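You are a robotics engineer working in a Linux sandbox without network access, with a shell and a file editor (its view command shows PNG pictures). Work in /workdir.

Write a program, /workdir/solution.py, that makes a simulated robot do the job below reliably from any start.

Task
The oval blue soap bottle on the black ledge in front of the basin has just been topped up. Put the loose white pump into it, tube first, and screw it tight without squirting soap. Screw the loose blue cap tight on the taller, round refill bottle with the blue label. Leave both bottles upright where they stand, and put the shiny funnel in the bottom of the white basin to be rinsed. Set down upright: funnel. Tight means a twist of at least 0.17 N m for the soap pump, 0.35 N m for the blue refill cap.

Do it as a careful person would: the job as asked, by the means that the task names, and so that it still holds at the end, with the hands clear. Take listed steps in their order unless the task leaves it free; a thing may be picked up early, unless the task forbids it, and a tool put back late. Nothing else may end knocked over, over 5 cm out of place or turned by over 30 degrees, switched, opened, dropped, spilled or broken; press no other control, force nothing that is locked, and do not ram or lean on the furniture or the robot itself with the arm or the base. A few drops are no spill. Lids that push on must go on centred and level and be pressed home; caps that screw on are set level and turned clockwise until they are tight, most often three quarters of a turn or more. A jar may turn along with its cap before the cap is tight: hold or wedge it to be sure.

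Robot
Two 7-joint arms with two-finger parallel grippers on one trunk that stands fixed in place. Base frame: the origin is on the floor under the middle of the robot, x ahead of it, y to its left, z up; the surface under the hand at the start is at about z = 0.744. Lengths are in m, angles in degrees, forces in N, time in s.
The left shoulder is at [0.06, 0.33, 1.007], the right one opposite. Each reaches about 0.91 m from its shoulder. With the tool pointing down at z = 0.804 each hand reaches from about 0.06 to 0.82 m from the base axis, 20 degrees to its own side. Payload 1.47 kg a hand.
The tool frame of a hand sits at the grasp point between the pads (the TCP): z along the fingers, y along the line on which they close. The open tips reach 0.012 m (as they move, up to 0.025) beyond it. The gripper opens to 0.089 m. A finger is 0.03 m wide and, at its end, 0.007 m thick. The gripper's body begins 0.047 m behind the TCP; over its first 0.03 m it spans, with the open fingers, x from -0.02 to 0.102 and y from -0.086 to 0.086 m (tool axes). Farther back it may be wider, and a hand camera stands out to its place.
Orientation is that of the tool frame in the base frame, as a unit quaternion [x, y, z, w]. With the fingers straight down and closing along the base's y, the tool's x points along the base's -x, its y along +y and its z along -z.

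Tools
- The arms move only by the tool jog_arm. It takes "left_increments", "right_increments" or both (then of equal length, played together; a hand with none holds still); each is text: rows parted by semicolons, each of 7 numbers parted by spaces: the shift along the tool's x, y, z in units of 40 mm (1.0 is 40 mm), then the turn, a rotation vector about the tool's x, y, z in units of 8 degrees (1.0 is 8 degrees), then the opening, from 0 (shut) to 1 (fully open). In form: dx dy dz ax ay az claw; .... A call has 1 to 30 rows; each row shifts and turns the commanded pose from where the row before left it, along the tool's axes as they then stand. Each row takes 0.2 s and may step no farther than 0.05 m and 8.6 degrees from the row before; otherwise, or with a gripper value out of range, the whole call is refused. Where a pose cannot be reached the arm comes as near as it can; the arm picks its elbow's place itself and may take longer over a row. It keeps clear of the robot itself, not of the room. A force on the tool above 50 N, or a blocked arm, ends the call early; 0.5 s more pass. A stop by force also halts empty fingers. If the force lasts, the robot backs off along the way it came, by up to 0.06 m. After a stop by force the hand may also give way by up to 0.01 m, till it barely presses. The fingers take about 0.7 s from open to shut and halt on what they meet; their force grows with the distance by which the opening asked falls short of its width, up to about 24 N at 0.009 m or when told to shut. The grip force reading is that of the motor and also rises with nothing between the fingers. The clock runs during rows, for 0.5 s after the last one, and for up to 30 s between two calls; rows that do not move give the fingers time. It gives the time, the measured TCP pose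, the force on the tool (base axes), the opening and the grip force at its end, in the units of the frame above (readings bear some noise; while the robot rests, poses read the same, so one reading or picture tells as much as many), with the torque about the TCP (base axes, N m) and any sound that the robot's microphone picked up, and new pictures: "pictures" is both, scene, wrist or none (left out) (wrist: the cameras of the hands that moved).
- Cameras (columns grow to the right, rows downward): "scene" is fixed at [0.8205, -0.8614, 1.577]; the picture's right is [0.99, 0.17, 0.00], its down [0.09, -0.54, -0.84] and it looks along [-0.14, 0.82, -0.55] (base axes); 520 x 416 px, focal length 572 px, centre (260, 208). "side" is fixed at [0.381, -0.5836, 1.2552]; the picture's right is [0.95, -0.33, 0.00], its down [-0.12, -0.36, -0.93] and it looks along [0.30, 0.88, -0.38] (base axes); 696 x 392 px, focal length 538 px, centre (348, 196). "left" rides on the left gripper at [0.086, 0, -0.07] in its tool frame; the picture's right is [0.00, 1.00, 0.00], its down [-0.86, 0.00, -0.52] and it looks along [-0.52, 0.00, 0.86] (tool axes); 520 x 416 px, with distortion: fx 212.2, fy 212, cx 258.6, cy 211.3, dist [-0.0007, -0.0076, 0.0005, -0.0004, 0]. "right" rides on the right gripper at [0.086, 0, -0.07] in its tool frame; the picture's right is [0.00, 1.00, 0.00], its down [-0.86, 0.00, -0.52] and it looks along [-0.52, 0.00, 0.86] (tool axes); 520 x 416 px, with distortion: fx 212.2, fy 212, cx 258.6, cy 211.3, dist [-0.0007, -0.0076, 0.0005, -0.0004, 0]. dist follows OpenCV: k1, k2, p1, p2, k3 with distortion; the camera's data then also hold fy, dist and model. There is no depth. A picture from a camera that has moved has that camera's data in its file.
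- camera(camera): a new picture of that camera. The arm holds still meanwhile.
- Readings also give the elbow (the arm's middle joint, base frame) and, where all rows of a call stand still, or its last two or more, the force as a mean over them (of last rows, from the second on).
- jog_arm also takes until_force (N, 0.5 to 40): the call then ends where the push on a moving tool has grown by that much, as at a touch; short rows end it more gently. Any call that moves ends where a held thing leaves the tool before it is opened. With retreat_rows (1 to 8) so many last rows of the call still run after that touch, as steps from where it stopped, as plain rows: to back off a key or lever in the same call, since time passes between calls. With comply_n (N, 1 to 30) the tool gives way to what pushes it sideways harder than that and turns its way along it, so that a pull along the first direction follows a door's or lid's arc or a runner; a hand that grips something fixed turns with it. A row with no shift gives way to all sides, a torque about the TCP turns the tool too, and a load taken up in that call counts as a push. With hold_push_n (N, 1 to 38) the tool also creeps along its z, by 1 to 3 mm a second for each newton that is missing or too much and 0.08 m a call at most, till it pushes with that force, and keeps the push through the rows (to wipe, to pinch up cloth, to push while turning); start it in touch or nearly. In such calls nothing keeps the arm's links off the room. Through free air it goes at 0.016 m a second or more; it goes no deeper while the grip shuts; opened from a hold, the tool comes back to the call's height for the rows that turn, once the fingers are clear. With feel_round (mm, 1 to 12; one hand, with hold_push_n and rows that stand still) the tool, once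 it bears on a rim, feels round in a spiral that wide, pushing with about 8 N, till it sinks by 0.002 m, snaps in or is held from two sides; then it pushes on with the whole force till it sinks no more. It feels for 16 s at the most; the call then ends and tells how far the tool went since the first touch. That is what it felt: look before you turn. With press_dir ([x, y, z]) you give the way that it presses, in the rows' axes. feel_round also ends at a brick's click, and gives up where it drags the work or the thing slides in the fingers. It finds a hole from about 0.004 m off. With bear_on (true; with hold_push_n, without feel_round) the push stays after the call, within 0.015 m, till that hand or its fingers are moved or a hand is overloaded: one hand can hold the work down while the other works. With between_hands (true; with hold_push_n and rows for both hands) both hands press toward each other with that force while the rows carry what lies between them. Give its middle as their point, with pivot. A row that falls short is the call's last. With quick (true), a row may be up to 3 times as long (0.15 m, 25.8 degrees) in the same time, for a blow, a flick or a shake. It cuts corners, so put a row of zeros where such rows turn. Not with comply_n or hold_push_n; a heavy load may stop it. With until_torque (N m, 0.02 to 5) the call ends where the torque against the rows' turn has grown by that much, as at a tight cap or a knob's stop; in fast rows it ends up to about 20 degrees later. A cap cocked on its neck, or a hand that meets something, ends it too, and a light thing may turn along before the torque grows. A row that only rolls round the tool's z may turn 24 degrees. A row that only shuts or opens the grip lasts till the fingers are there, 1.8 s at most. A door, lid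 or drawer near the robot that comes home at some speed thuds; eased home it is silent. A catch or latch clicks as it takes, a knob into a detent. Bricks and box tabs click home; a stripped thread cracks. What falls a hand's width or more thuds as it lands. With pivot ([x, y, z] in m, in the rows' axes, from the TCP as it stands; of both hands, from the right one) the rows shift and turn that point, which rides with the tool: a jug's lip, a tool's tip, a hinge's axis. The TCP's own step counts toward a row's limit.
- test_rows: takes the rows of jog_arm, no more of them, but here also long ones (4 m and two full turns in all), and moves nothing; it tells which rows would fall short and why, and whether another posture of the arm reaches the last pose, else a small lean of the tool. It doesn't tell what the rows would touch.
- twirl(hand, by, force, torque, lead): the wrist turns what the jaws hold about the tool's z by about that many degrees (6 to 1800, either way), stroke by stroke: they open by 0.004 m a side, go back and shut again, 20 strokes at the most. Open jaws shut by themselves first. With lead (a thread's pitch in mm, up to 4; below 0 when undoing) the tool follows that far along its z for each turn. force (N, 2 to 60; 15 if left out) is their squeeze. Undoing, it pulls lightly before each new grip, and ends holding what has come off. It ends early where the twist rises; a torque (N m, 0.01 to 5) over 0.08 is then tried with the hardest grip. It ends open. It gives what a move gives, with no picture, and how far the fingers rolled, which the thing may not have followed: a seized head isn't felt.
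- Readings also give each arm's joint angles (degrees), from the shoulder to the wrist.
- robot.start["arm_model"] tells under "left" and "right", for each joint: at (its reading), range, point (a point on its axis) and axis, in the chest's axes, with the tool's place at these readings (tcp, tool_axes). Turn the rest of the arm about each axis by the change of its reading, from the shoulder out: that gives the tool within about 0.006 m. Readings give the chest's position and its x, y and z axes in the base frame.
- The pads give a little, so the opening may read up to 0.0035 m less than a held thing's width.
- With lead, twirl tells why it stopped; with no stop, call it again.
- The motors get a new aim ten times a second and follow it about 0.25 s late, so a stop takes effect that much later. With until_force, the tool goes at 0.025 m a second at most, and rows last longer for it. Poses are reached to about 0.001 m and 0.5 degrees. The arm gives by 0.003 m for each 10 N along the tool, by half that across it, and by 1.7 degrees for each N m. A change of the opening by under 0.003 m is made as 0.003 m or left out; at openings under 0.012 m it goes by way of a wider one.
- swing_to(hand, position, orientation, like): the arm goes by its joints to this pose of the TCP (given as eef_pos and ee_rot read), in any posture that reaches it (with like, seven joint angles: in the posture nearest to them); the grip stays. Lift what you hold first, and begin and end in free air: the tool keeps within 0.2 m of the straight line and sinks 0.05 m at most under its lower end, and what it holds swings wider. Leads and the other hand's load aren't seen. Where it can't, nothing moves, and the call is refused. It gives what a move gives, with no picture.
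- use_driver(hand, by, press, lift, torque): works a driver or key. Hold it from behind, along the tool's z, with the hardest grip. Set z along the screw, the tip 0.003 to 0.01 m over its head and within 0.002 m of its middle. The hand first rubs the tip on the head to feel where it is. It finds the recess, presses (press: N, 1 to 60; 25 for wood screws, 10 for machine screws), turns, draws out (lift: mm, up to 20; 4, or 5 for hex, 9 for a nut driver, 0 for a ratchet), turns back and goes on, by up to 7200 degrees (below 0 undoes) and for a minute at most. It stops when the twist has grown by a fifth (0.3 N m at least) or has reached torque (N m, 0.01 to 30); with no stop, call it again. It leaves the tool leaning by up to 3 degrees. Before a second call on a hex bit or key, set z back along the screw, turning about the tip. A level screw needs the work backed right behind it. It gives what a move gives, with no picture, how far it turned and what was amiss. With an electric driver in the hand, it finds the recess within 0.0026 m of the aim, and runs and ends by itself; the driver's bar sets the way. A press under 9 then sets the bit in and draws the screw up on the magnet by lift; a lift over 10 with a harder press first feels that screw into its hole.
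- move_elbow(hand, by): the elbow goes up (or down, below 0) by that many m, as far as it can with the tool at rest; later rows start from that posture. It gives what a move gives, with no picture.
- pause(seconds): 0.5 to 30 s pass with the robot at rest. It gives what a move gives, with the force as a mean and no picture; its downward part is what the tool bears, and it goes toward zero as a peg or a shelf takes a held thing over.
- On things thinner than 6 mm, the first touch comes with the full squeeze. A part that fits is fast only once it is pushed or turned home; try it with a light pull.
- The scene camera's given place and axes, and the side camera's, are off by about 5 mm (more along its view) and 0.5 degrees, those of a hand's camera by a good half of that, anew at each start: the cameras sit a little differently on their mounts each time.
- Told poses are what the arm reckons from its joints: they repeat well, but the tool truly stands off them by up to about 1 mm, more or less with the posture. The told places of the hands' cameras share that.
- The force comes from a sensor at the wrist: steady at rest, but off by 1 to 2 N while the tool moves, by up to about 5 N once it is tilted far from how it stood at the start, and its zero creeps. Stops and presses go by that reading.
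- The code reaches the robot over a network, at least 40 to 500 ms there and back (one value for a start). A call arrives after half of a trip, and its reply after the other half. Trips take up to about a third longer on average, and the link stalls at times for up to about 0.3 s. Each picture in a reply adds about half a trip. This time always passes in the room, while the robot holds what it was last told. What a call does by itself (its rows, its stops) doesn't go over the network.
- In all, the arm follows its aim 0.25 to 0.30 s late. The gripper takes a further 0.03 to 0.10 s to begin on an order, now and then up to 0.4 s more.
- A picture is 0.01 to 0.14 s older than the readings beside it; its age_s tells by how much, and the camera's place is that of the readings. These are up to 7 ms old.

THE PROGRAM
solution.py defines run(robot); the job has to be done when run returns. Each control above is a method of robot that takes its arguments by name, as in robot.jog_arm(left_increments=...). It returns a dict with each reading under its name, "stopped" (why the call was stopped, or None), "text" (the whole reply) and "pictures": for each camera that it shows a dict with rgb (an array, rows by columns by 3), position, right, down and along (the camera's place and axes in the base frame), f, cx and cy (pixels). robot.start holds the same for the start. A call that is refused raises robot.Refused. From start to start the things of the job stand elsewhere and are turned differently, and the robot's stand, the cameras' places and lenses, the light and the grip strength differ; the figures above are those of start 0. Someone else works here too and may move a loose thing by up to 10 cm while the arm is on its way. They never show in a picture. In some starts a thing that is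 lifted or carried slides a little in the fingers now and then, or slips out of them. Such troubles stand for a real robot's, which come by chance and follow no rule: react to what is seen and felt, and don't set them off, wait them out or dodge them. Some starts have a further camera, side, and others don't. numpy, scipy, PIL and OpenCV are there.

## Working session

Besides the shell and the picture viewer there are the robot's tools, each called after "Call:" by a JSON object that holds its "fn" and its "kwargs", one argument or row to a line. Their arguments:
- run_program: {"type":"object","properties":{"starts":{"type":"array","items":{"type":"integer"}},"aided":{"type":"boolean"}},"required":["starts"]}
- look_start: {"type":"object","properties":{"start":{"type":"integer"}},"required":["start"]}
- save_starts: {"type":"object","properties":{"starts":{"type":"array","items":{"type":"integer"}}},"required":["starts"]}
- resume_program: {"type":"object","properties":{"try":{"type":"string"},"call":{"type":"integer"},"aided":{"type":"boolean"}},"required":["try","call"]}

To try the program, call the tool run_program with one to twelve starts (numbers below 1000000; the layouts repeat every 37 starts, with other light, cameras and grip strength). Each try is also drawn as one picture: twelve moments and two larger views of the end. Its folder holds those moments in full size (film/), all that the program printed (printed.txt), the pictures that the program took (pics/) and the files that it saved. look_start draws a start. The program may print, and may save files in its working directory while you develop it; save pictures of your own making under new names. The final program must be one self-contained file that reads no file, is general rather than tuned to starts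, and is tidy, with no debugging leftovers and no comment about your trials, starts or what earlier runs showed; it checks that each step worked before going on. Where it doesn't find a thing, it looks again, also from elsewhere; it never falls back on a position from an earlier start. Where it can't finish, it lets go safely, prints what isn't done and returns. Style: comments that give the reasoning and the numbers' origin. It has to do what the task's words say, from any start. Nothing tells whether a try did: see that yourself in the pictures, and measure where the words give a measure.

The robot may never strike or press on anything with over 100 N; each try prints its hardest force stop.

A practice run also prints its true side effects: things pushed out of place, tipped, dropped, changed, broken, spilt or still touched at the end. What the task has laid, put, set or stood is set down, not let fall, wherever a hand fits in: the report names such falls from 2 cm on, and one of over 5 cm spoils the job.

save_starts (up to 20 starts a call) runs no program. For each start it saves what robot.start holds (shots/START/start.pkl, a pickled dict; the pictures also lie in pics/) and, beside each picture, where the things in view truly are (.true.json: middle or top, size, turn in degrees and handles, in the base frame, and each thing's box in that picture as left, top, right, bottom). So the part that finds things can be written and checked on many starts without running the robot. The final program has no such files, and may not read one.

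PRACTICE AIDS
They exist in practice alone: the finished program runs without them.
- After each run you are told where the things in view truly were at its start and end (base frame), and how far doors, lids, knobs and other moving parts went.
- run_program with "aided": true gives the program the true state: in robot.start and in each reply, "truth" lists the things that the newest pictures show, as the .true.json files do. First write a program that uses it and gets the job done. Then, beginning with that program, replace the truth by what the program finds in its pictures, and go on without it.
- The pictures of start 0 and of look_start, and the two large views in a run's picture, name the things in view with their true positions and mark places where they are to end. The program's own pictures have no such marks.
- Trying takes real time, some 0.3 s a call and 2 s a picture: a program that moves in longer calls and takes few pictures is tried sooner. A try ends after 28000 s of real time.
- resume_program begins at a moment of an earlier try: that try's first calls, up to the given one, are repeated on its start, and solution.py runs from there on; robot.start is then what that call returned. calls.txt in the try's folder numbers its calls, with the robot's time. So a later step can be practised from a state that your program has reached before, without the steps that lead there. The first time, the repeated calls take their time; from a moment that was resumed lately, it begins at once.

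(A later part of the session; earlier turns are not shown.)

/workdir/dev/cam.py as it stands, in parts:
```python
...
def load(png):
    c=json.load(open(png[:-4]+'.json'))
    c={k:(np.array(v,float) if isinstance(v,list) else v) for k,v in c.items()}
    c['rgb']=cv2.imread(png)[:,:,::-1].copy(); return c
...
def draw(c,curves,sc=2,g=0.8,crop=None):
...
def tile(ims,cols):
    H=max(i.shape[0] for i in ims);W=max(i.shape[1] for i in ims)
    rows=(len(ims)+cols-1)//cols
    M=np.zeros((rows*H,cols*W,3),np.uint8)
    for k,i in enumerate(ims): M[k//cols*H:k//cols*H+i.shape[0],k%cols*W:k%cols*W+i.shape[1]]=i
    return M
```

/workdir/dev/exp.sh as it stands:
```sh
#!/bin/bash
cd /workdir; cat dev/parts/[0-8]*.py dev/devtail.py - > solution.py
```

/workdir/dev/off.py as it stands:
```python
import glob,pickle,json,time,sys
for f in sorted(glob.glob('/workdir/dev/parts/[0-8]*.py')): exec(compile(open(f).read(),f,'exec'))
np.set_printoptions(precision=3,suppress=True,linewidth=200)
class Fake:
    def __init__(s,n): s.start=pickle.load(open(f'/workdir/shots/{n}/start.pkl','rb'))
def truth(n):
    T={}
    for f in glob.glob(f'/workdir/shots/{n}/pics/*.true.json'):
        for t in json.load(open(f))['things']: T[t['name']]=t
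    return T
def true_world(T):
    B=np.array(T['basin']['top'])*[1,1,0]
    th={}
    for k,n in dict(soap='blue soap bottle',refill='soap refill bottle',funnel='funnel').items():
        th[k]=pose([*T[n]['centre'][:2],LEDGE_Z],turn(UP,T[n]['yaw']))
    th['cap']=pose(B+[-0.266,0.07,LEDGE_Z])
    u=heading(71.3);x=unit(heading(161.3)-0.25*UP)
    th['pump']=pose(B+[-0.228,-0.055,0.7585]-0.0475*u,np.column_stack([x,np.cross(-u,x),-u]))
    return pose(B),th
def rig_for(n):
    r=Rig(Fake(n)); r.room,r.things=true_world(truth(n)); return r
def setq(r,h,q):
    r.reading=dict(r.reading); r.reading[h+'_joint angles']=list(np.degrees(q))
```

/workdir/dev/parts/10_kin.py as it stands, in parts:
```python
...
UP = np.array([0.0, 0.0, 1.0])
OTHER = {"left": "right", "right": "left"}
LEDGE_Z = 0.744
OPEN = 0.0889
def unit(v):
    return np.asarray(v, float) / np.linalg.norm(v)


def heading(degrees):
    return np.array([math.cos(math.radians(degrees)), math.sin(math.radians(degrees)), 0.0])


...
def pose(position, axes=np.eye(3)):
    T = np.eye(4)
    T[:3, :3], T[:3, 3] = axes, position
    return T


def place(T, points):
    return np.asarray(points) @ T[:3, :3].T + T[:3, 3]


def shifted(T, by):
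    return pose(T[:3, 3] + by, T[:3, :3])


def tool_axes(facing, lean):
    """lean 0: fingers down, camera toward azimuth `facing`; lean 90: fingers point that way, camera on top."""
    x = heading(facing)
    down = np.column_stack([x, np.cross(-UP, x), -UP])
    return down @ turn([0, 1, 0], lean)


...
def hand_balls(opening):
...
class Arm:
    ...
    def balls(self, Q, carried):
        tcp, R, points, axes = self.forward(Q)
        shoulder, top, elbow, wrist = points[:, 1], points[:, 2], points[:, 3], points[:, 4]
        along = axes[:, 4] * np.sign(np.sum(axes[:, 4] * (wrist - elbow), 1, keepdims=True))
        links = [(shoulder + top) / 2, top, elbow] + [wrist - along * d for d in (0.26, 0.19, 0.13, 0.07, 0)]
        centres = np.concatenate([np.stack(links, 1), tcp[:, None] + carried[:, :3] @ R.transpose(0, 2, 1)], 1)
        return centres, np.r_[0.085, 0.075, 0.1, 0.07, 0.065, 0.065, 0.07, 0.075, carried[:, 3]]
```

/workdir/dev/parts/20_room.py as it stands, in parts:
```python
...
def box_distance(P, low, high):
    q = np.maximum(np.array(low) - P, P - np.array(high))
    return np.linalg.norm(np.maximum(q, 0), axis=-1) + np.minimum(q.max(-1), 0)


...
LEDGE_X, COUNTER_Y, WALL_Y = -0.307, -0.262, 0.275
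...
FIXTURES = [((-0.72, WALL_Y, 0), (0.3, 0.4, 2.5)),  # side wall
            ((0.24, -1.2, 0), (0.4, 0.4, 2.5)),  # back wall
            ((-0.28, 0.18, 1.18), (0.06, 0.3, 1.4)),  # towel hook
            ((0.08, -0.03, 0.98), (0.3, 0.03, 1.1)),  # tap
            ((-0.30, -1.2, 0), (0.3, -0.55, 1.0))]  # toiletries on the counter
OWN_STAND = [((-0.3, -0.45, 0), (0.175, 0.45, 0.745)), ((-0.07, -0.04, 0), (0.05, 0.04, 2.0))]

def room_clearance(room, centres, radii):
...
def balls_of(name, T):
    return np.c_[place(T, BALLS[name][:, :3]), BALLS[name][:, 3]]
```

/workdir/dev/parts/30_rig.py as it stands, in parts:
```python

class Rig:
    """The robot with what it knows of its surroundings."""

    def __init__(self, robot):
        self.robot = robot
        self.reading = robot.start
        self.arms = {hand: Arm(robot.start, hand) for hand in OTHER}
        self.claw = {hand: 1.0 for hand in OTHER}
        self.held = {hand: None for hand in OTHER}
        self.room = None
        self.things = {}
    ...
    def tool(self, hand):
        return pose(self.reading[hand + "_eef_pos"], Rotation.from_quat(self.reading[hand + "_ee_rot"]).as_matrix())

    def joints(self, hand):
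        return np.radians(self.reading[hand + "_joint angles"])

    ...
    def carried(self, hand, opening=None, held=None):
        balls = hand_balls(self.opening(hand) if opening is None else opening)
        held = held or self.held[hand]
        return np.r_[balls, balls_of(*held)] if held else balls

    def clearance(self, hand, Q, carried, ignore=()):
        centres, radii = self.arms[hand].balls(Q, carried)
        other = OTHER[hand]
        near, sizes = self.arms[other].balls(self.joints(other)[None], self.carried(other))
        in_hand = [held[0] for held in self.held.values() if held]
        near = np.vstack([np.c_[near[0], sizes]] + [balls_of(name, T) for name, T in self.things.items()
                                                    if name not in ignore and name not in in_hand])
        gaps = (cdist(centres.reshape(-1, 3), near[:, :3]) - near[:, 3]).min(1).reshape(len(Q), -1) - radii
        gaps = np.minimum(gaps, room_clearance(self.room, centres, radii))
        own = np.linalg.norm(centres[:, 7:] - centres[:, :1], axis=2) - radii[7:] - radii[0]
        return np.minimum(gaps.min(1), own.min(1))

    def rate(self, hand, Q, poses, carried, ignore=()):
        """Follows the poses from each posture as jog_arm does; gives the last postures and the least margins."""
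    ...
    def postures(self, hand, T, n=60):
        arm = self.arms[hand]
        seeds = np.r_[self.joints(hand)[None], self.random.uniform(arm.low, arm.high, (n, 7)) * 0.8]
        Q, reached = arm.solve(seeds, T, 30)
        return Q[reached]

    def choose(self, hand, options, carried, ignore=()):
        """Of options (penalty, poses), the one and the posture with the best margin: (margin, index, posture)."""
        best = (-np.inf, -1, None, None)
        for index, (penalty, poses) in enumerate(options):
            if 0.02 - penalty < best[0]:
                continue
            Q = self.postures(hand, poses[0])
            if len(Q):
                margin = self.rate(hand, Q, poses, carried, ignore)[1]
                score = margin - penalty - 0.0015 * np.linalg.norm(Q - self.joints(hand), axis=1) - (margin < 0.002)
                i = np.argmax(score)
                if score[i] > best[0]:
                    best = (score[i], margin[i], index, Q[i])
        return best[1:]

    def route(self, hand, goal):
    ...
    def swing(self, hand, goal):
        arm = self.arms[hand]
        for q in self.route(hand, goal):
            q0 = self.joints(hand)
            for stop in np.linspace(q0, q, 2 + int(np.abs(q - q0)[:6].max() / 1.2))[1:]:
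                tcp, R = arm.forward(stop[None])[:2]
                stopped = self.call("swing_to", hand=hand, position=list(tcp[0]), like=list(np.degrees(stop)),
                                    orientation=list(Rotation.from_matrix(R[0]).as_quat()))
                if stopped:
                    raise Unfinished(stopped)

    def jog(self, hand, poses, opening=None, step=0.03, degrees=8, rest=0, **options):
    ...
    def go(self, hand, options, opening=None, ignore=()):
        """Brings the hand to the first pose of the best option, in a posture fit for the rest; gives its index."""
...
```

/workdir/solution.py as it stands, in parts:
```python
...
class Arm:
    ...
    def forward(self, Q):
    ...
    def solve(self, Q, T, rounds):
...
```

Call:
{"fn": "run_program", "kwargs": {
  "starts": [4],
  "aided": true
}}

```text
start 4: the program ran to its end; ended at 28 s after 14 calls; force stops 0; side effects: none; picture: runs/005_start4/film.png
truly, at the start (base frame, m): blue soap bottle middle [0.516, 0.207, 0.805], turned -96.0 degrees; soap refill bottle middle [0.524, -0.01, 0.83], turned 169.0 degrees; funnel middle [0.519, 0.434, 0.783], turned 41.0 degrees; basin top [0.766, 0.22, 0.78], turned -90.0 degrees; blue refill cap middle [0.5, 0.29, 0.753], turned -90.0 degrees; soap pump head middle [0.504, 0.09, 0.755], slid to -0.0 (shut 0.0, open 0.011); soap pump middle [0.538, 0.165, 0.758], turned -19.0 degrees
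truly, at the end (base frame, m): blue soap bottle middle [0.516, 0.207, 0.805], turned -96.0 degrees; soap refill bottle middle [0.524, -0.01, 0.83], turned 169.0 degrees; funnel middle [0.519, 0.434, 0.783], turned 41.0 degrees; basin top [0.766, 0.22, 0.78], turned -90.0 degrees; blue refill cap middle [0.5, 0.29, 0.753], turned -90.0 degrees; soap pump middle [0.538, 0.165, 0.758], turned -19.0 degrees; soap pump head middle [0.504, 0.09, 0.755], slid to -0.0 (shut 0.0, open 0.011)
truly, parts that move: soap pump head slides from 0 (shut) to 11 (open) mm: -0 at the start, -0 to -0 on the way, -0 at the end; tap knob turns from 0 (shut) to 90 (open) degrees: 0 at the start, 0 to 0 on the way, 0 at the end
#1 3.1 swing_to left  [0.3453, 0.3331, 1.0946] q [-7, -39, 4, 130, 3, 87, 42] dq 0 F [0.0, 0.0, 0.0] M [0.0, -0.01, 0.0] w 0.0887 0.0  
the right hand has no room there
#2 7.0 jog_arm right  [0.3865, 0.072, 1.2935] q [-2, 14, 28, 99, 98, 109, -106]  F [0.1, -0.1, -1.3] M [0.11, 0.05, 0.0] w 0.0887 0.1  
#3 8.0 jog_arm right  [0.3868, 0.0725, 1.2942] q [-2, 14, 28, 99, 98, 109, -106]  F [0.1, 0.0, -0.6] M [0.07, 0.01, -0.01] w 0.0887 0.1  
#4 snap right 
#5 10.7 swing_to right  [0.3503, 0.1303, 1.4527] q [11, -16, 24, 102, 113, 59, -112] dq 0 F [0.3, 0.0, -0.8] M [0.12, -0.05, 0.04] w 0.0887 0.1  
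#6 12.7 swing_to right  [0.2308, -0.0324, 1.5837] q [28, -46, 20, 105, 129, 8, -122] dq 4 F [0.1, -0.2, -0.1] M [-0.01, -0.06, 0.01] w 0.0887 0.0  
#7 14.8 swing_to right  [0.1003, -0.2885, 1.5005] q [40, -78, 18, 110, 138, -41, -119] dq 4 F [0.3, -0.1, 0.0] M [-0.02, -0.04, 0.01] w 0.0887 0.0  
#8 17.2 swing_to right  [-0.0818, -0.1376, 1.4444] q [55, -63, 47, 96, 141, -56, -91] dq 4 F [0.6, -0.2, -0.2] M [0.0, -0.06, 0.06] w 0.0887 0.1  
it found no way there; nothing moved
#9 19.5 swing_to right  [0.3064, -0.2432, 1.6753] q [20, -38, 12, 86, 111, -17, -70] dq 6 F [0.0, -0.1, 0.0] M [0.0, -0.03, -0.02] w 0.0887 0.1  
#10 21.9 swing_to right  [0.4243, 0.1904, 1.0137] q [-2, 20, 68, 124, 47, -15, -110] dq 6 F [0.3, -0.6, -0.3] M [0.08, -0.01, 0.06] w 0.0887 0.2  
#11 26.4 swing_to right  [0.138, 0.104, 1.287] q [14, -6, 28, 110, -90, -79, -10] dq 110 F [0.1, -0.1, -0.6] M [0.08, 0.01, -0.01] w 0.0887 0.0  
#12 27.4 jog_arm right  [0.1372, 0.1032, 1.2872] q [14, -6, 28, 109, -91, -79, -9]  F [0.1, -0.3, -0.7] M [0.11, 0.03, -0.03] w 0.0887 0.0  
#13 snap right
```

```bash
cd /workdir; cat > /tmp/t.py <<'E'
exec(open('/workdir/dev/off.py').read())
sys.path.insert(0,'/workdir/dev'); import cam
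log=pickle.load(open('/workdir/runs/005_start4/log.pkl','rb'))
r=rig_for(4); ims=[]
for l in log:
    c=l['pic']; q=np.radians([l['read']['left_joint angles']])
    C,R=r.arms['left'].balls(q,hand_balls(OPEN)); cur=[]
    t=np.linspace(0,6.28,80)
    for p,rad in zip(C[0],R):
        if rad<0.04: continue
        d=unit(p-c['position']);e1=unit(np.cross(d,[0.1,0.2,1]));e2=np.cross(d,e1)
        cur.append(p+rad*(np.outer(np.cos(t),e1)+np.outer(np.sin(t),e2)))
    cur.append(np.linspace([0.046,0.495,0.7],[0.046,0.495,1.8],200))
    ims.append(cam.draw(c,cur,1.8,0.6))
cv2.imwrite('/tmp/a.png',cam.tile(ims,2))
E
python3 /tmp/t.py
```

```text
(no output)
```

View /tmp/a.png

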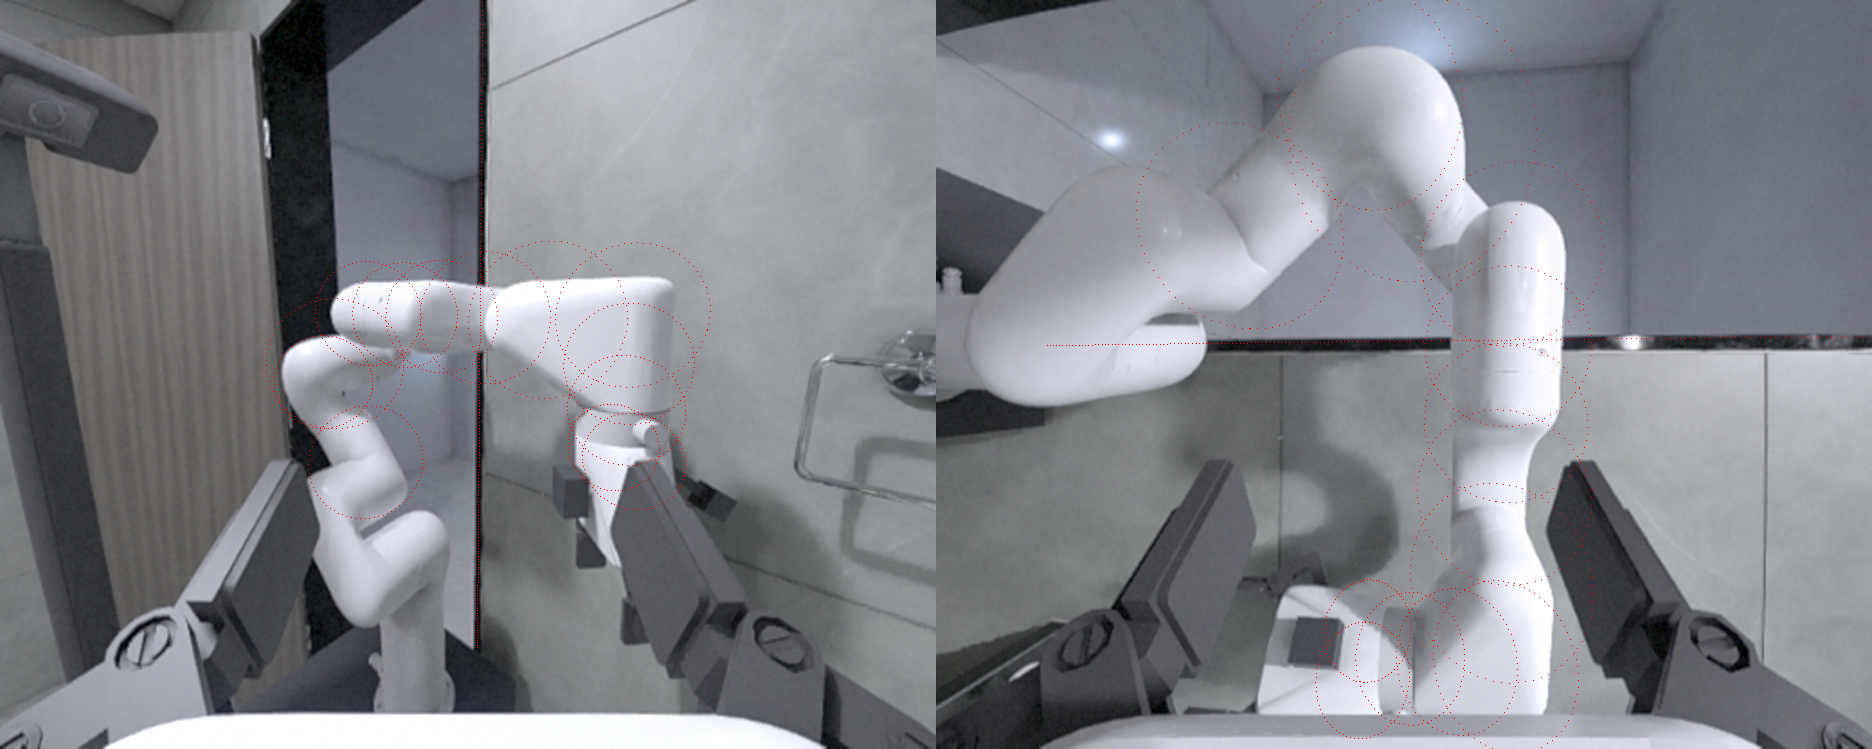

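```bash
cd /workdir; python3 - <<'E'
p='/workdir/dev/parts/10_kin.py'; s=open(p).read()
a=s.index("        links = [(shoulder + top)")
s=s[:a]+'''        links = [(shoulder, 0.07), (shoulder - 0.08 * axes[:, 1], 0.06),
                 (0.65 * shoulder + 0.35 * top - 0.06 * axes[:, 1], 0.065), (0.35 * shoulder + 0.65 * top, 0.065),
                 (elbow - 0.02 * axes[:, 3], 0.065), (elbow + 0.085 * axes[:, 3], 0.06),
                 (0.65 * elbow + 0.35 * (wrist - 0.22 * along) + 0.075 * axes[:, 3], 0.06),
                 (wrist - 0.25 * along + 0.03 * axes[:, 3], 0.06), (wrist - 0.18 * along, 0.055),
                 (wrist - 0.12 * along - 0.01 * axes[:, 5], 0.06), (wrist - 0.06 * along - 0.04 * axes[:, 5], 0.055),
                 (wrist - 0.055 * axes[:, 5], 0.055), (wrist, 0.06)]
        centres = np.concatenate([np.stack([centre for centre, _ in links], 1),
                                  tcp[:, None] + carried[:, :3] @ R.transpose(0, 2, 1)], 1)
        return centres, np.r_[[radius for _, radius in links], carried[:, 3]]
'''
open(p,'w').write(s)
E
cat > /tmp/t.py <<'E'
exec(open('/workdir/dev/off.py').read())
sys.path.insert(0,'/workdir/dev'); import cam
log=pickle.load(open('/workdir/runs/005_start4/log.pkl','rb'))[:1]+pickle.load(open('/workdir/runs/002_start4/log.pkl','rb'))[-2:]
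r=rig_for(4); ims=[]
for l in log:
    c=l['pic']; q=np.radians([l['read']['left_joint angles']])
    C,R=r.arms['left'].balls(q,hand_balls(OPEN)); cur=[]
    t=np.linspace(0,6.28,120)
    for p,rad in zip(C[0],R):
        if rad<0.04: continue
        d=unit(p-c['position']);e1=unit(np.cross(d,[0.1,0.2,1]));e2=np.cross(d,e1)
        cur.append(p+rad*(np.outer(np.cos(t),e1)+np.outer(np.sin(t),e2)))
    ims.append(cam.draw(c,cur,2,0.8,(100,100,420,400) if not ims else (0,0,350,280)))
cv2.imwrite('/tmp/a.png',cam.tile(ims,3))
print(r.clearance('left',np.radians([[20,-39,-10,135,-7,83,-57]]),hand_balls(OPEN)))
c=log[0]['pic'];print('mast',cam.ony(c,[[20/1.8,250/1.8],[85/1.8,650/1.8],[155/1.8,130/1.8],[135/1.8,172/1.8]],0.0), cam.ony(c,[[155/1.8,130/1.8]],0.06))
print('towel',cam.ony(c,[[797/1.8,470/1.8],[820/1.8,357/1.8]],0.44)-[0.766,0.22,0])
E
python3 /tmp/t.py
```

```text
[0.011]
mast [[ 0.215  0.     1.373]
 [ 0.496  0.     1.381]
 [ 0.445 -0.     1.352]
 [ 0.444  0.     1.351]] [[0.167 0.06  1.448]]
towel [[-0.303  0.22   1.208]
 [-0.301  0.22   1.311]]
```

View /tmp/a.png

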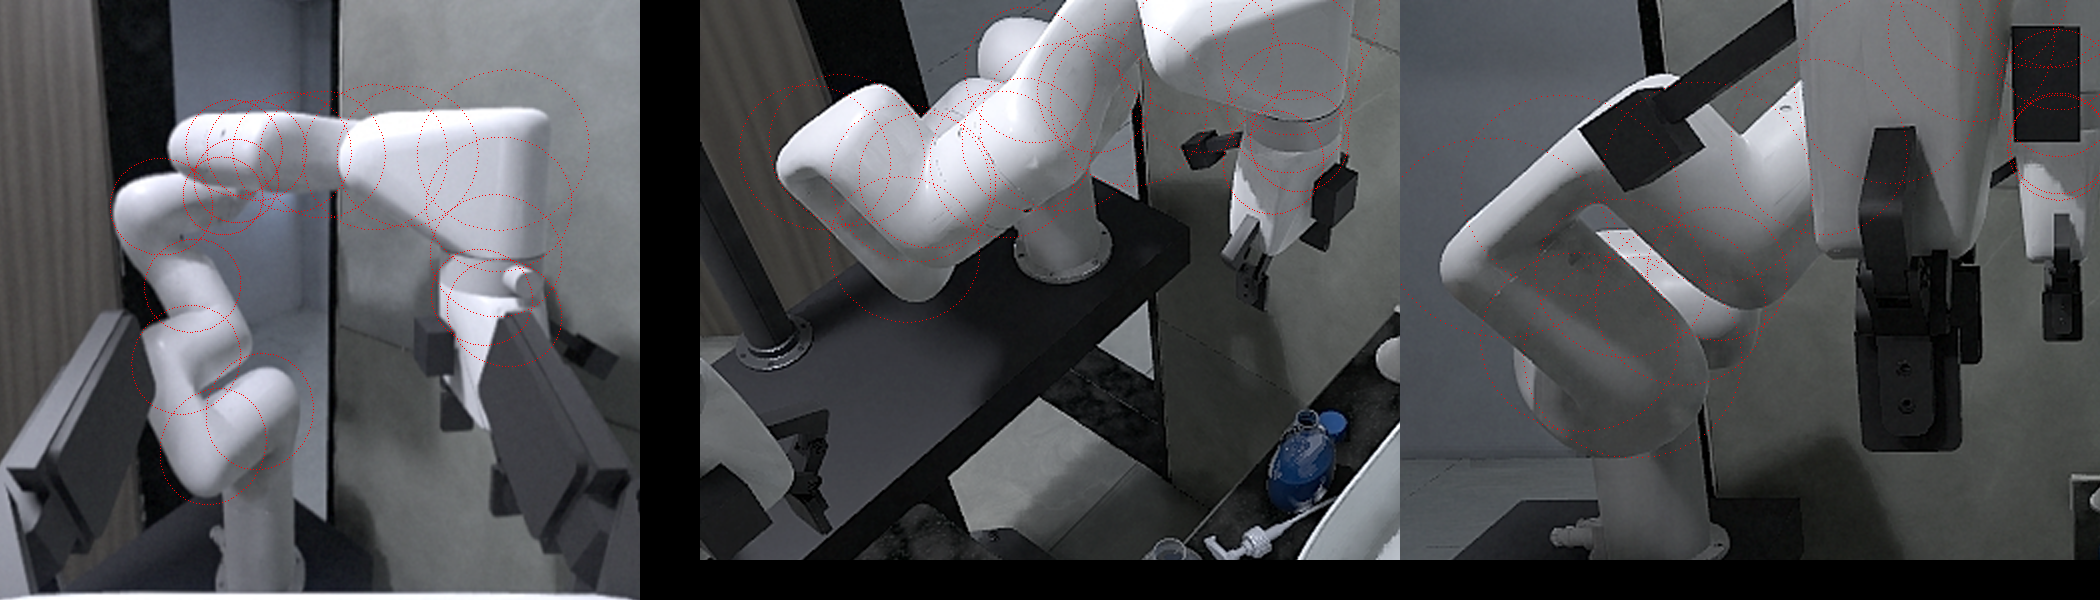

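```bash
cd /workdir; python3 - <<'E'
import sys; sys.path.insert(0,'/workdir/dev'); import cam
print(cam.onz(cam.load('/workdir/runs/002_start4/pics/028_scene.png'),[36.5,170],0.74))
def rep(p,a,b):
    p='/workdir/dev/parts/'+p; s=open(p).read(); assert a in s,a; open(p,'w').write(s.replace(a,b))
rep('10_kin.py',"links = [(shoulder, 0.07),","links = [(shoulder - 0.14 * UP, 0.07), (shoulder, 0.07),")
rep('20_room.py',"            ((0.24, -1.2, 0)","            ((-0.80, WALL_Y - 0.015, 0), (-0.66, 0.4, 2.5)),  # door frame at its end\n            ((0.24, -1.2, 0)")
rep('20_room.py',"((-0.28, 0.18, 1.18), (0.06, 0.3, 1.4))","((-0.32, 0.20, 1.19), (0.06, 0.3, 1.4))")
rep('20_room.py',"((-0.07, -0.04, 0), (0.05, 0.04, 2.0))]","((-0.05, -0.04, 0), (0.06, 0.04, 2.0)),\n             ((-0.05, -0.09, 1.42), (0.18, 0.09, 2.0))]")
rep('30_rig.py',"""        own = np.linalg.norm(centres[:, 7:] - centres[:, :1], axis=2) - radii[7:] - radii[0]
        return np.minimum(gaps.min(1), own.min(1))""","""        own = np.linalg.norm(centres[:, 14:, None] - centres[:, None, :9], axis=3) - radii[14:, None] - radii[:9]
        return np.minimum(gaps.min(1), own.min((1, 2)) - 0.02)""")
rep('30_rig.py',"[:6].max() / 1.2","[:6].max() / 0.8")
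E
cat > /tmp/t.py <<'E'
exec(open('/workdir/dev/off.py').read())
for n in range(20):
    r=rig_for(n); print(n,r.room[:2,3],[(np.degrees(r.joints(h)).round().astype(int).tolist(),r.clearance(h,r.joints(h)[None],hand_balls(OPEN)).round(3)) for h in OTHER])
E
python3 /tmp/t.py; dev/exp.sh < <(sed -n '/^def run/,$p' runs/004_start4/solution.py)
```

```text
[[-0.11665799  0.01145726  0.74      ]]
0 [0.916 0.17 ] [([40, -29, -9, 112, -4, 96, -148], array([-0.012])), ([6, 10, 25, 90, -4, 81, -149], array([0.052]))]
1 [0.816 0.22 ] [([26, -32, -12, 125, -6, 87, -164], array([-0.032])), ([26, 8, 13, 84, -2, 88, -140], array([0.052]))]
2 [0.866 0.22 ] [([-39, -29, 28, 124, 13, 83, 164], array([0.052])), ([26, 8, 13, 81, -2, 92, -141], array([0.052]))]
3 [0.816 0.27 ] [([-60, -36, 44, 122, 24, 86, 156], array([0.052])), ([36, -9, 4, 113, 1, 76, -140], array([0.052]))]
4 [0.766 0.22 ] [([-45, -40, 27, 125, 17, 91, 156], array([0.047])), ([25, 8, 14, 82, -2, 90, -140], array([0.052]))]
5 [0.866 0.22 ] [([42, -42, -24, 126, -16, 93, -157], array([-0.041])), ([36, -8, 4, 98, 1, 90, -140], array([0.052]))]
6 [0.916 0.17 ] [([-65, -40, 45, 124, 28, 87, 151], array([0.019])), ([45, -15, -7, 118, -2, 77, -141], array([0.052]))]
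7 [0.766 0.22 ] [([-54, -38, 33, 115, 19, 98, 156], array([0.046])), ([29, 9, 12, 84, -2, 87, -139], array([0.052]))]
8 [0.766 0.22 ] [([-30, -10, 22, 111, 4, 78, 170], array([-0.019])), ([36, -8, 5, 107, 1, 81, -139], array([0.052]))]
9 [0.766 0.22 ] [([-57, -36, 36, 119, 20, 92, 154], array([0.02])), ([39, -1, 4, 88, 0, 93, -136], array([0.045]))]
10 [0.766 0.22 ] [([-36, -33, 23, 130, 12, 81, 161], array([0.023])), ([36, -10, 3, 107, 0, 83, -141], array([0.052]))]
11 [0.766 0.22 ] [([21, -29, -7, 116, -3, 93, -165], array([-0.032])), ([37, -9, 4, 111, 1, 78, -140], array([0.052]))]
12 [0.916 0.17 ] [([60, -37, -23, 121, -14, 94, -140], array([-0.049])), ([20, 2, 9, 95, 0, 83, -151], array([0.052]))]
13 [0.916 0.17 ] [([46, -24, -22, 117, -9, 85, -154], array([-0.042])), ([56, -18, -17, 107, -5, 91, -140], array([0.052]))]
14 [0.766 0.27 ] [([-24, -16, 14, 119, 4, 77, 168], array([0.022])), ([34, 11, 8, 83, -2, 85, -138], array([0.051]))]
15 [0.816 0.22 ] [([-62, -40, 43, 127, 26, 85, 151], array([0.052])), ([35, -11, 4, 111, 1, 80, -141], array([0.052]))]
16 [0.766 0.22 ] [([-58, -39, 36, 127, 22, 86, 150], array([0.019])), ([29, 10, 12, 84, -2, 87, -139], array([0.052]))]
17 [0.766 0.22 ] [([-50, -47, 35, 126, 25, 95, 158], array([0.047])), ([40, -1, 5, 92, 0, 89, -135], array([0.048]))]
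18 [0.766 0.22 ] [([-81, -31, 49, 102, 23, 99, 148], array([-0.033])), ([25, 2, 10, 90, 0, 88, -145], array([0.052]))]
19 [0.766 0.27 ] [([-59, -38, 34, 122, 20, 90, 149], array([0.046])), ([44, 4, 5, 91, 0, 85, -131], array([0.041]))]
```

Call:
{"fn": "run_program", "kwargs": {
  "starts": [4],
  "aided": true
}}

```text
start 4: the program crashed; ended at 12 s after 7 calls; force stops 0; side effects: none; picture: runs/006_start4/film.png
truly, at the start (base frame, m): blue soap bottle middle [0.516, 0.207, 0.805], turned -96.0 degrees; soap refill bottle middle [0.524, -0.01, 0.83], turned 169.0 degrees; funnel middle [0.519, 0.434, 0.783], turned 41.0 degrees; basin top [0.766, 0.22, 0.78], turned -90.0 degrees; blue refill cap middle [0.5, 0.29, 0.753], turned -90.0 degrees; soap pump head middle [0.504, 0.09, 0.755], slid to -0.0 (shut 0.0, open 0.011); soap pump middle [0.538, 0.165, 0.758], turned -19.0 degrees
truly, at the end (base frame, m): blue soap bottle middle [0.516, 0.207, 0.805], turned -96.0 degrees; soap refill bottle middle [0.524, -0.01, 0.83], turned 169.0 degrees; funnel middle [0.519, 0.434, 0.783], turned 41.0 degrees; basin top [0.766, 0.22, 0.78], turned -90.0 degrees; blue refill cap middle [0.5, 0.29, 0.753], turned -90.0 degrees; soap pump middle [0.538, 0.165, 0.758], turned -19.0 degrees; soap pump head middle [0.504, 0.09, 0.755], slid to -0.0 (shut 0.0, open 0.011)
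truly, parts that move: soap pump head slides from 0 (shut) to 11 (open) mm: -0 at the start, -0 to -0 on the way, -0 at the end; tap knob turns from 0 (shut) to 90 (open) degrees: 0 at the start, 0 to 0 on the way, 0 at the end; spare pump head slides from 0 (shut) to 11 (open) mm: -0 at the start, -0 to -0 on the way, -0 at the end
#1 2.3 swing_to left  [0.4354, 0.2704, 1.0023] q [-12, -27, 24, 137, -2, 60, 123] dq 1 F [-0.1, -0.5, 0.1] M [0.07, -0.01, 0.02] w 0.0887 0.0  
#2 4.0 swing_to left  [0.3847, 0.0659, 0.896] q [23, -14, 21, 150, -20, 28, 90] dq 0 F [0.1, -0.7, 0.0] M [0.09, 0.03, 0.04] w 0.0887 0.1  
#3 5.8 swing_to left  [0.4108, -0.0012, 0.8343] q [46, 8, -13, 144, -64, -7, 76] dq 1 F [0.5, -0.9, -0.3] M [0.1, 0.06, 0.03] w 0.0887 0.1  
#4 7.7 swing_to left  [0.3031, 0.0763, 0.7528] q [68, 30, -47, 138, -109, -42, 63] dq 2 F [0.2, 0.1, 0.0] M [-0.01, 0.03, -0.01] w 0.0887 0.0  
#5 9.5 swing_to left  [0.361, 0.113, 0.9632] q [93, 28, -88, 116, -133, -73, 78] dq 0 F [0.0, 0.4, -0.4] M [-0.07, 0.01, 0.01] w 0.0887 0.1  
#6 11.2 swing_to left  [0.3499, 0.3005, 1.0499] q [93, 32, -117, 113, -151, -84, 58] dq 3 F [-0.2, -0.3, 0.2] M [0.05, -0.03, 0.0] w 0.0887 0.1  
#7 12.2 jog_arm left  [0.3499, 0.3, 1.05] q [94, 33, -118, 114, -151, -84, 59]  F [-0.3, -0.1, 0.0] M [0.02, -0.04, 0.0] w 0.0887 0.2  
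Traceback (most recent call last):
  File "solution.py", line 397, in run
    r.go(h,[(0,[shifted(G,-0.08*R[:,2]),G,shifted(G,[-0.02,0,0.2])])],0.024,['pump','soap'])
    ~~~~^^^^^^^^^^^^^^^^^^^^^^^^^^^^^^^^^^^^^^^^^^^^^^^^^^^^^^^^^^^^^^^^^^^^^^^^^^^^^^^^^^^^
  File "solution.py", line 334, in go
    raise Unfinished("the %s hand has no room there" % hand)
<run_path>.Unfinished: the right hand has no room there
```

```bash
cd /workdir; cat > /tmp/t.py <<'E'
exec(open('/workdir/dev/off.py').read())
def show(r,q,tag):
    C,R=r.arms['left'].balls(q[None],hand_balls(OPEN));P=place(np.linalg.inv(r.room),C[0])
    out=[]
    for b in (FIXTURES[0],FIXTURES[3]):
        d=box_distance(P,*b)-R;i=d.argmin();out+=[i,round(d[i],3),P[i]]
    print(tag,*out)
for n in (0,1,5,8,11,12,13,18,10,14):
    r=rig_for(n); show(r,r.joints('left'),n)
r=rig_for(4);show(r,np.radians([20,-39,-10,135,-7,83,-57]),'hit')
E
python3 /tmp/t.py
```

```text
0 7 0.068 [-0.848  0.271  1.315] 41 0.252 [-0.572  0.017  1.404]
1 7 0.021 [-0.789  0.232  1.298] 41 0.13 [-0.446  0.058  1.343]
5 8 0.034 [-0.808  0.243  1.33 ] 24 0.169 [-0.478  0.097  1.202]
8 20 0.03 [-0.277  0.229  1.114] 41 -0.019 [-0.277  0.159  1.315]
11 7 0.003 [-0.733  0.214  1.313] 20 0.09 [-0.39   0.12   1.184]
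12 8 0.032 [-0.811  0.269  1.344] 24 0.249 [-0.54   0.045  1.216]
13 8 0.027 [-0.786  0.218  1.358] 41 0.183 [-0.508  0.046  1.343]
18 20 0.013 [-0.33   0.246  1.202] 41 -0.033 [-0.33   0.175  1.403]
10 20 0.045 [-0.38   0.214  1.103] 41 0.023 [-0.38   0.143  1.304]
14 20 0.071 [-0.311  0.188  1.102] 41 0.022 [-0.311  0.118  1.303]
hit 7 0.011 [-0.778  0.233  1.281] 41 0.097 [-0.423  0.081  1.31 ]
```

```bash
cd /workdir; cat > dev/rep.py <<'E'
def rep(p,a,b,n=1):
    p='/workdir/dev/parts/'+p; s=open(p).read(); assert s.count(a)>=1,a; assert n==0 or s.count(a)==n,(s.count(a),a); open(p,'w').write(s.replace(a,b))
E
python3 - <<'E'
import sys,pickle; sys.path.insert(0,'/workdir/dev'); import cam
from rep import rep
c=pickle.load(open('/workdir/runs/005_start4/log.pkl','rb'))[0]['pic']; s=cam.load('/workdir/runs/002_start4/pics/029_side.png')
print(cam.tri([(c,[803/1.8,474/1.8]),(s,[(1682-1114)/1.6,(706-666)/1.6])])-[0.766,0.22,0])
rep('20_room.py',"((-0.80, WALL_Y - 0.015, 0), (-0.66, 0.4, 2.5))","((-0.735, WALL_Y - 0.005, 0), (-0.69, 0.4, 2.5))")
rep('20_room.py',"((-0.32, 0.20, 1.19), (0.06, 0.3, 1.4))","((-0.29, 0.225, 1.2), (0.06, 0.3, 1.36))")
rep('20_room.py',"((-0.05, -0.04, 0), (0.06, 0.04, 2.0)),\n             ((-0.05, -0.09, 1.42), (0.18, 0.09, 2.0))]","((-0.15, -0.03, 0), (-0.08, 0.03, 2.0)),\n             ((-0.15, -0.09, 1.45), (0.06, 0.09, 2.0))]")
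rep('30_rig.py',"""self.random.uniform(arm.low, arm.high, (n, 7)) * 0.8]
        Q, reached = arm.solve(seeds, T, 30)
        return Q[reached]""","""self.random.uniform(*POSTURE_RANGE, (n, 7))]
        Q, reached = arm.solve(seeds, T, 30)
        return Q[reached & np.all((POSTURE_RANGE[0] <= Q) & (Q <= POSTURE_RANGE[1]), 1)]""")
rep('30_rig.py',"\n\nclass Rig:","""

POSTURE_RANGE = np.radians([(-110, -60, -110, 0, -150, -80, -175), (110, 100, 110, 160, 150, 130, 175)])
TRAVEL_COST = np.array([1, 1, 1, 1, 0.7, 0.7, 0.2])
REST = {"left": np.radians([-15, -42, 18, 130, 12, 88, 0]), "right": np.radians([5, -40, 0, 130, 0, 90, 0])}


class Rig:""")
rep('30_rig.py',"np.linalg.norm(Q - self.joints(hand), axis=1)","np.linalg.norm((Q - self.joints(hand)) * TRAVEL_COST, axis=1)")
E
cat > /tmp/t.py <<'E'
exec(open('/workdir/dev/off.py').read())
for n in range(20):
    r=rig_for(n); print(n,r.room[:2,3],[r.clearance(h,np.array([r.joints(h),REST[h]]),hand_balls(OPEN)).round(3) for h in OTHER],[len(r.route(h,REST[h])) for h in OTHER])
for h in OTHER: print(r.arms[h].forward(REST[h][None])[:2])
E
python3 /tmp/t.py; dev/exp.sh < <(sed -n '/^def run/,$p' runs/004_start4/solution.py | sed "s/r.go('left'.*/r.swing('left',REST['left'])/")
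```

```text
[-0.28221083  0.23637803  1.19935808]
0 [0.916 0.17 ] [array([0.052, 0.052]), array([0.052, 0.052])] [1, 1]
1 [0.816 0.22 ] [array([0.006, 0.052]), array([0.052, 0.052])] [1, 1]
2 [0.866 0.22 ] [array([0.052, 0.052]), array([0.052, 0.052])] [1, 1]
3 [0.816 0.27 ] [array([0.052, 0.052]), array([0.052, 0.052])] [1, 1]
4 [0.766 0.22 ] [array([0.052, 0.052]), array([0.052, 0.052])] [1, 1]
5 [0.866 0.22 ] [array([0.018, 0.052]), array([0.052, 0.052])] [1, 1]
6 [0.916 0.17 ] [array([0.019, 0.052]), array([0.052, 0.052])] [1, 1]
7 [0.766 0.22 ] [array([0.052, 0.052]), array([0.052, 0.052])] [1, 1]
8 [0.766 0.22 ] [array([0.006, 0.052]), array([0.052, 0.052])] [1, 1]
9 [0.766 0.22 ] [array([0.051, 0.052]), array([0.052, 0.052])] [1, 1]
10 [0.766 0.22 ] [array([0.045, 0.052]), array([0.052, 0.052])] [1, 1]
11 [0.766 0.22 ] [array([-0.008,  0.052]), array([0.052, 0.052])] [2, 1]
12 [0.916 0.17 ] [array([0.016, 0.052]), array([0.052, 0.052])] [1, 1]
13 [0.916 0.17 ] [array([0.013, 0.052]), array([0.052, 0.052])] [2, 1]
14 [0.766 0.27 ] [array([0.049, 0.052]), array([0.052, 0.052])] [1, 1]
15 [0.816 0.22 ] [array([0.052, 0.052]), array([0.052, 0.052])] [1, 1]
16 [0.766 0.22 ] [array([0.04 , 0.052]), array([0.052, 0.052])] [1, 1]
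17 [0.766 0.22 ] [array([0.052, 0.052]), array([0.052, 0.052])] [1, 1]
18 [0.766 0.22 ] [array([0.011, 0.052]), array([0.052, 0.052])] [2, 1]
19 [0.766 0.27 ] [array([0.052, 0.052]), array([0.052, 0.052])] [1, 1]
(array([[0.34 , 0.267, 1.094]]), array([[[ 0.999,  0.023,  0.045],
        [ 0.023, -1.   , -0.   ],
        [ 0.045,  0.001, -0.999]]]))
(array([[ 0.329, -0.306,  1.096]]), array([[[ 0.996,  0.087, -0.   ],
        [ 0.087, -0.996, -0.   ],
        [-0.   ,  0.   , -1.   ]]]))
```

Call:
{"fn": "run_program", "kwargs": {
  "starts": [4],
  "aided": true
}}

```text
start 4: the program crashed; ended at 4 s after 1 calls; force stops 0; side effects: none; picture: runs/007_start4/film.png
truly, at the start (base frame, m): blue soap bottle middle [0.516, 0.207, 0.805], turned -96.0 degrees; soap refill bottle middle [0.524, -0.01, 0.83], turned 169.0 degrees; funnel middle [0.519, 0.434, 0.783], turned 41.0 degrees; basin top [0.766, 0.22, 0.78], turned -90.0 degrees; blue refill cap middle [0.5, 0.29, 0.753], turned -90.0 degrees; soap pump head middle [0.504, 0.09, 0.755], slid to -0.0 (shut 0.0, open 0.011); soap pump middle [0.538, 0.165, 0.758], turned -19.0 degrees
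truly, at the end (base frame, m): blue soap bottle middle [0.516, 0.207, 0.805], turned -96.0 degrees; soap refill bottle middle [0.524, -0.01, 0.83], turned 169.0 degrees; funnel middle [0.519, 0.434, 0.783], turned 41.0 degrees; basin top [0.766, 0.22, 0.78], turned -90.0 degrees; blue refill cap middle [0.5, 0.29, 0.753], turned -90.0 degrees; soap pump head middle [0.504, 0.09, 0.755], slid to -0.0 (shut 0.0, open 0.011); soap pump middle [0.538, 0.165, 0.758], turned -19.0 degrees
truly, parts that move: soap pump head slides from 0 (shut) to 11 (open) mm: -0 at the start, -0 to -0 on the way, -0 at the end
#1 3.9 swing_to left  [0.3394, 0.2664, 1.0942] q [-16, -42, 18, 130, 12, 88, 0] dq 1 F [0.0, 0.0, 0.0] M [0.0, 0.01, 0.01] w 0.0887 0.0  
Traceback (most recent call last):
  File "solution.py", line 402, in run
    r.go(h,[(0,[shifted(G,-0.08*R[:,2]),G,shifted(G,[-0.02,0,0.2])])],0.024,['pump','soap'])
    ~~~~^^^^^^^^^^^^^^^^^^^^^^^^^^^^^^^^^^^^^^^^^^^^^^^^^^^^^^^^^^^^^^^^^^^^^^^^^^^^^^^^^^^^
  File "solution.py", line 339, in go
    raise Unfinished("the %s hand has no room there" % hand)
<run_path>.Unfinished: the right hand has no room there
```

```bash
cd /workdir; python3 - <<'E'
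s=open('dev/off.py').read()
s=s.replace("""class Fake:
    def __init__(s,n): s.start=pickle.load(open(f'/workdir/shots/{n}/start.pkl','rb'))
""","""class Fake:
    class Refused(Exception): pass
    def __init__(s,n):
        s.start=pickle.load(open(f'/workdir/shots/{n}/start.pkl','rb')); s.r=dict(s.start); s.arms={h:Arm(s.start,h) for h in OTHER}; s.t=0; s.hops=0
        for h in OTHER: s.set(h,np.radians(s.r[h+'_joint angles']))
        s.start=dict(s.r)
    def set(s,h,q):
        p,R=s.arms[h].forward(q[None])[:2]; s.r=dict(s.r)
        s.r.update({h+'_joint angles':list(np.degrees(q)),h+'_eef_pos':list(p[0]),h+'_ee_rot':list(Rotation.from_matrix(R[0]).as_quat()),'t':s.t}); return s.r
    def swing_to(s,hand,position,orientation,like):
        s.t+=2; s.hops+=1; return s.set(hand,np.radians(like))
    def jog_arm(s,left_increments=None,right_increments=None,**k):
        h='left' if left_increments else 'right'; q=np.radians([s.r[h+'_joint angles']]); p,R=s.arms[h].forward(q)[:2]; T=pose(p[0],R[0]); s.t+=0.7
        for row in (left_increments or right_increments).split(';'):
            v=np.array(row.split(),float); T=T@pose(v[:3]*0.04,Rotation.from_rotvec(v[3:6]*8,degrees=True).as_matrix()); q,ok=s.arms[h].solve(q,T,5); s.t+=0.2
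            if not ok[0]: print('   !! short',h,np.degrees(q).round())
        s.set(h,q[0]); s.r[h+'_gripper_width']=max(v[6]*OPEN,s.width if hasattr(s,'width') else 0); return s.r
""")
s+='''
def why(r,h,q,car,ign=()):
    C,R=r.arms[h].balls(q[None],car);C=C[0];o=OTHER[h]
    N,S=r.arms[o].balls(r.joints(o)[None],r.carried(o)); out={}
    d=cdist(C,N[0])-S-R[:,None]; out['arm']=(round(d.min(),3),np.unravel_index(d.argmin(),d.shape))
    d=room_clearance(r.room,C,R); out['room']=(round(d.min(),3),d.argmin(),place(np.linalg.inv(r.room),C[d.argmin()]))
    for n,T in r.things.items():
        b=balls_of(n,T); d=cdist(C,b[:,:3])-b[:,3]-R[:,None]; out[n]=(round(d.min(),3),d.min(1).argmin())
    d=cdist(C[14:],C[:9])-R[14:,None]-R[:9]; out['own']=round(d.min()-0.02,3)
    return str({k:v for k,v in out.items() if (v if k=='own' else v[0])<0.02}).replace('np.float64','').replace('np.int64','')
'''
open('dev/off.py','w').write(s)
E
cat > /tmp/t.py <<'E'
exec(open('/workdir/dev/off.py').read())
r=rig_for(4);r.swing('left',REST['left'])
P=r.things['pump'];lean=30;h='right'
R=tool_axes(161.3,-lean)
p=place(P,[0.028,0,0.037]); p[2]=LEDGE_Z+0.0015+0.0245*math.cos(math.radians(lean))+0.013*math.sin(math.radians(lean))
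p-=R[:,2]*[1,1,0]*0.018
G=pose(p,R);car=hand_balls(0.024)
path=[shifted(G,-0.08*R[:,2]),G,shifted(G,[-0.02,0,0.2])]
Q=r.postures(h,path[0])
for k in (1,2,3):
    Q1,m=r.rate(h,Q,path[:k],car,['pump','soap']);i=m.argmax();print(k,m[i],np.degrees(Q1[i]),why(r,h,Q1[i],car))
E
python3 /tmp/t.py
```

```text
1 0.010725262688972462 [ 85.599  29.635 -31.527 109.103 -22.355  40.167 -86.261] {'arm': ((0.011), ((41), (14)))}
2 0.010725262688972462 [ 79.413  39.692 -30.024 107.249 -20.548  30.691 -87.386] {'room': ((0.017), (27), array([-0.295, -0.139,  0.751])), 'pump': ((0.006), (16))}
3 -0.012964453700811604 [ 11.727  31.58   53.704 102.494 -61.59   67.304 -70.65 ] {'arm': ((-0.013), ((41), (20)))}
```

```bash
cd /workdir; python3 - <<'E'
import sys; sys.path.insert(0,'/workdir/dev')
from rep import rep
rep('30_rig.py','np.radians([-15, -42, 18, 130, 12, 88, 0]), "right": np.radians([5, -40, 0, 130, 0, 90, 0])','np.radians([-20, -58, 12, 112, 10, 100, 0]), "right": np.radians([5, -55, 0, 115, 0, 100, 0])')
E
cat > /tmp/t.py <<'E'
exec(open('/workdir/dev/off.py').read())
np.set_printoptions(precision=0)
for n in (0,2,3,4,19):
  for h in OTHER:
    r=rig_for(n);r.swing('left',REST['left']);r.swing('right',REST['right'])
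    if n==0: print(r.tool(h)[:3,3]*1000,r.clearance(h,r.joints(h)[None],hand_balls(OPEN))*1000)
    P=r.things['pump'];lean=30
    R=tool_axes(161.3,-lean)
    p=place(P,[0.028,0,0.037]); p[2]=LEDGE_Z+0.0015+0.0245*math.cos(math.radians(lean))+0.013*math.sin(math.radians(lean))
    p-=R[:,2]*[1,1,0]*0.018
    G=pose(p,R);inhand=np.linalg.inv(G)@P;N=r.things['soap'][:3,3]
    path=[shifted(G,-0.08*R[:,2]),G,shifted(G,[-0.02,0,0.2])]
    opts=[]
    for az in (-30,-15,0,15,30):
        z=heading(az);R2=np.column_stack([np.cross(-UP,z),-UP,z]);I=pose(N+[0,0,0.126]-R2@inhand[:3,3],R2);opts.append((0,[shifted(I,0.13*UP),I,shifted(I,-0.06*z)]))
    try:
        t0=time.time();h0=r.robot.hops;r.go(h,[(0,path)],0.024,['pump']);r.jog(h,path[1:]);q1=np.degrees(r.joints(h));h1=r.robot.hops;r.held[h]=('pump',inhand)
        i=r.go(h,opts,None,['soap']);print(n,h,q1,h1-h0,i,np.degrees(r.joints(h)),r.robot.hops-h1,'%.1f'%(time.time()-t0))
    except Unfinished as e: print(n,h,e)
E
python3 /tmp/t.py
```

```text
[ 264.  284. 1271.] [52.]
0 left [-81. -59.  87. 109.  76.  56. 146.] 0 3 [ -76.  -53.   92.  120. -106.   20.   75.] 4 0.3
[ 263. -312. 1251.] [52.]
0 right [ 27.  29.  19.  85. -42.  59. -98.] 0 1 [  55.   42.    2.   79. -101.   75. -148.] 0 0.4
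2 left [-70. -58.  79. 124.  77.  57. 140.] 0 3 [ -18.   -2.   50.  139. -124.   61.   57.] 5 0.3
2 right [ 30.  30.  25.  84. -45.  65. -91.] 0 2 [  53.   34.    8.   91. -112.   68. -141.] 0 0.4
3 left [-47. -37.  67. 139.  57.  37. 144.] 2 0 [-32. -24.  28. 159. 139.  62. 126.] 0 0.3
3 right [ 34.  33.  30.  80. -49.  71. -85.] 0 2 [  57.   39.   12.   86. -109.   74. -145.] 0 0.4
4 left [-41. -52.  67. 141.  64.  46. 149.] 2 4 [-24. -13.  71. 143. -92.  72.  50.] 5 0.2
4 right [ 30.  18.  31. 100. -44.  64. -82.] 0 3 [  44.   19.   20.  115. -124.   64. -132.] 0 0.3
19 left [-39. -49.  60. 146.  63.  45. 143.] 2 3 [  13.  -25.   20.  160. -120.   57.   59.] 5 0.3
19 right [ 34.  28.  34.  88. -48.  72. -80.] 0 3 [  50.   26.   18.  104. -122.   65. -136.] 0 0.3
```

```bash
cd /workdir; dev/exp.sh < <(sed -n '/^def run/,$p' runs/007_start4/solution.py)
```

```text
(no output)
```

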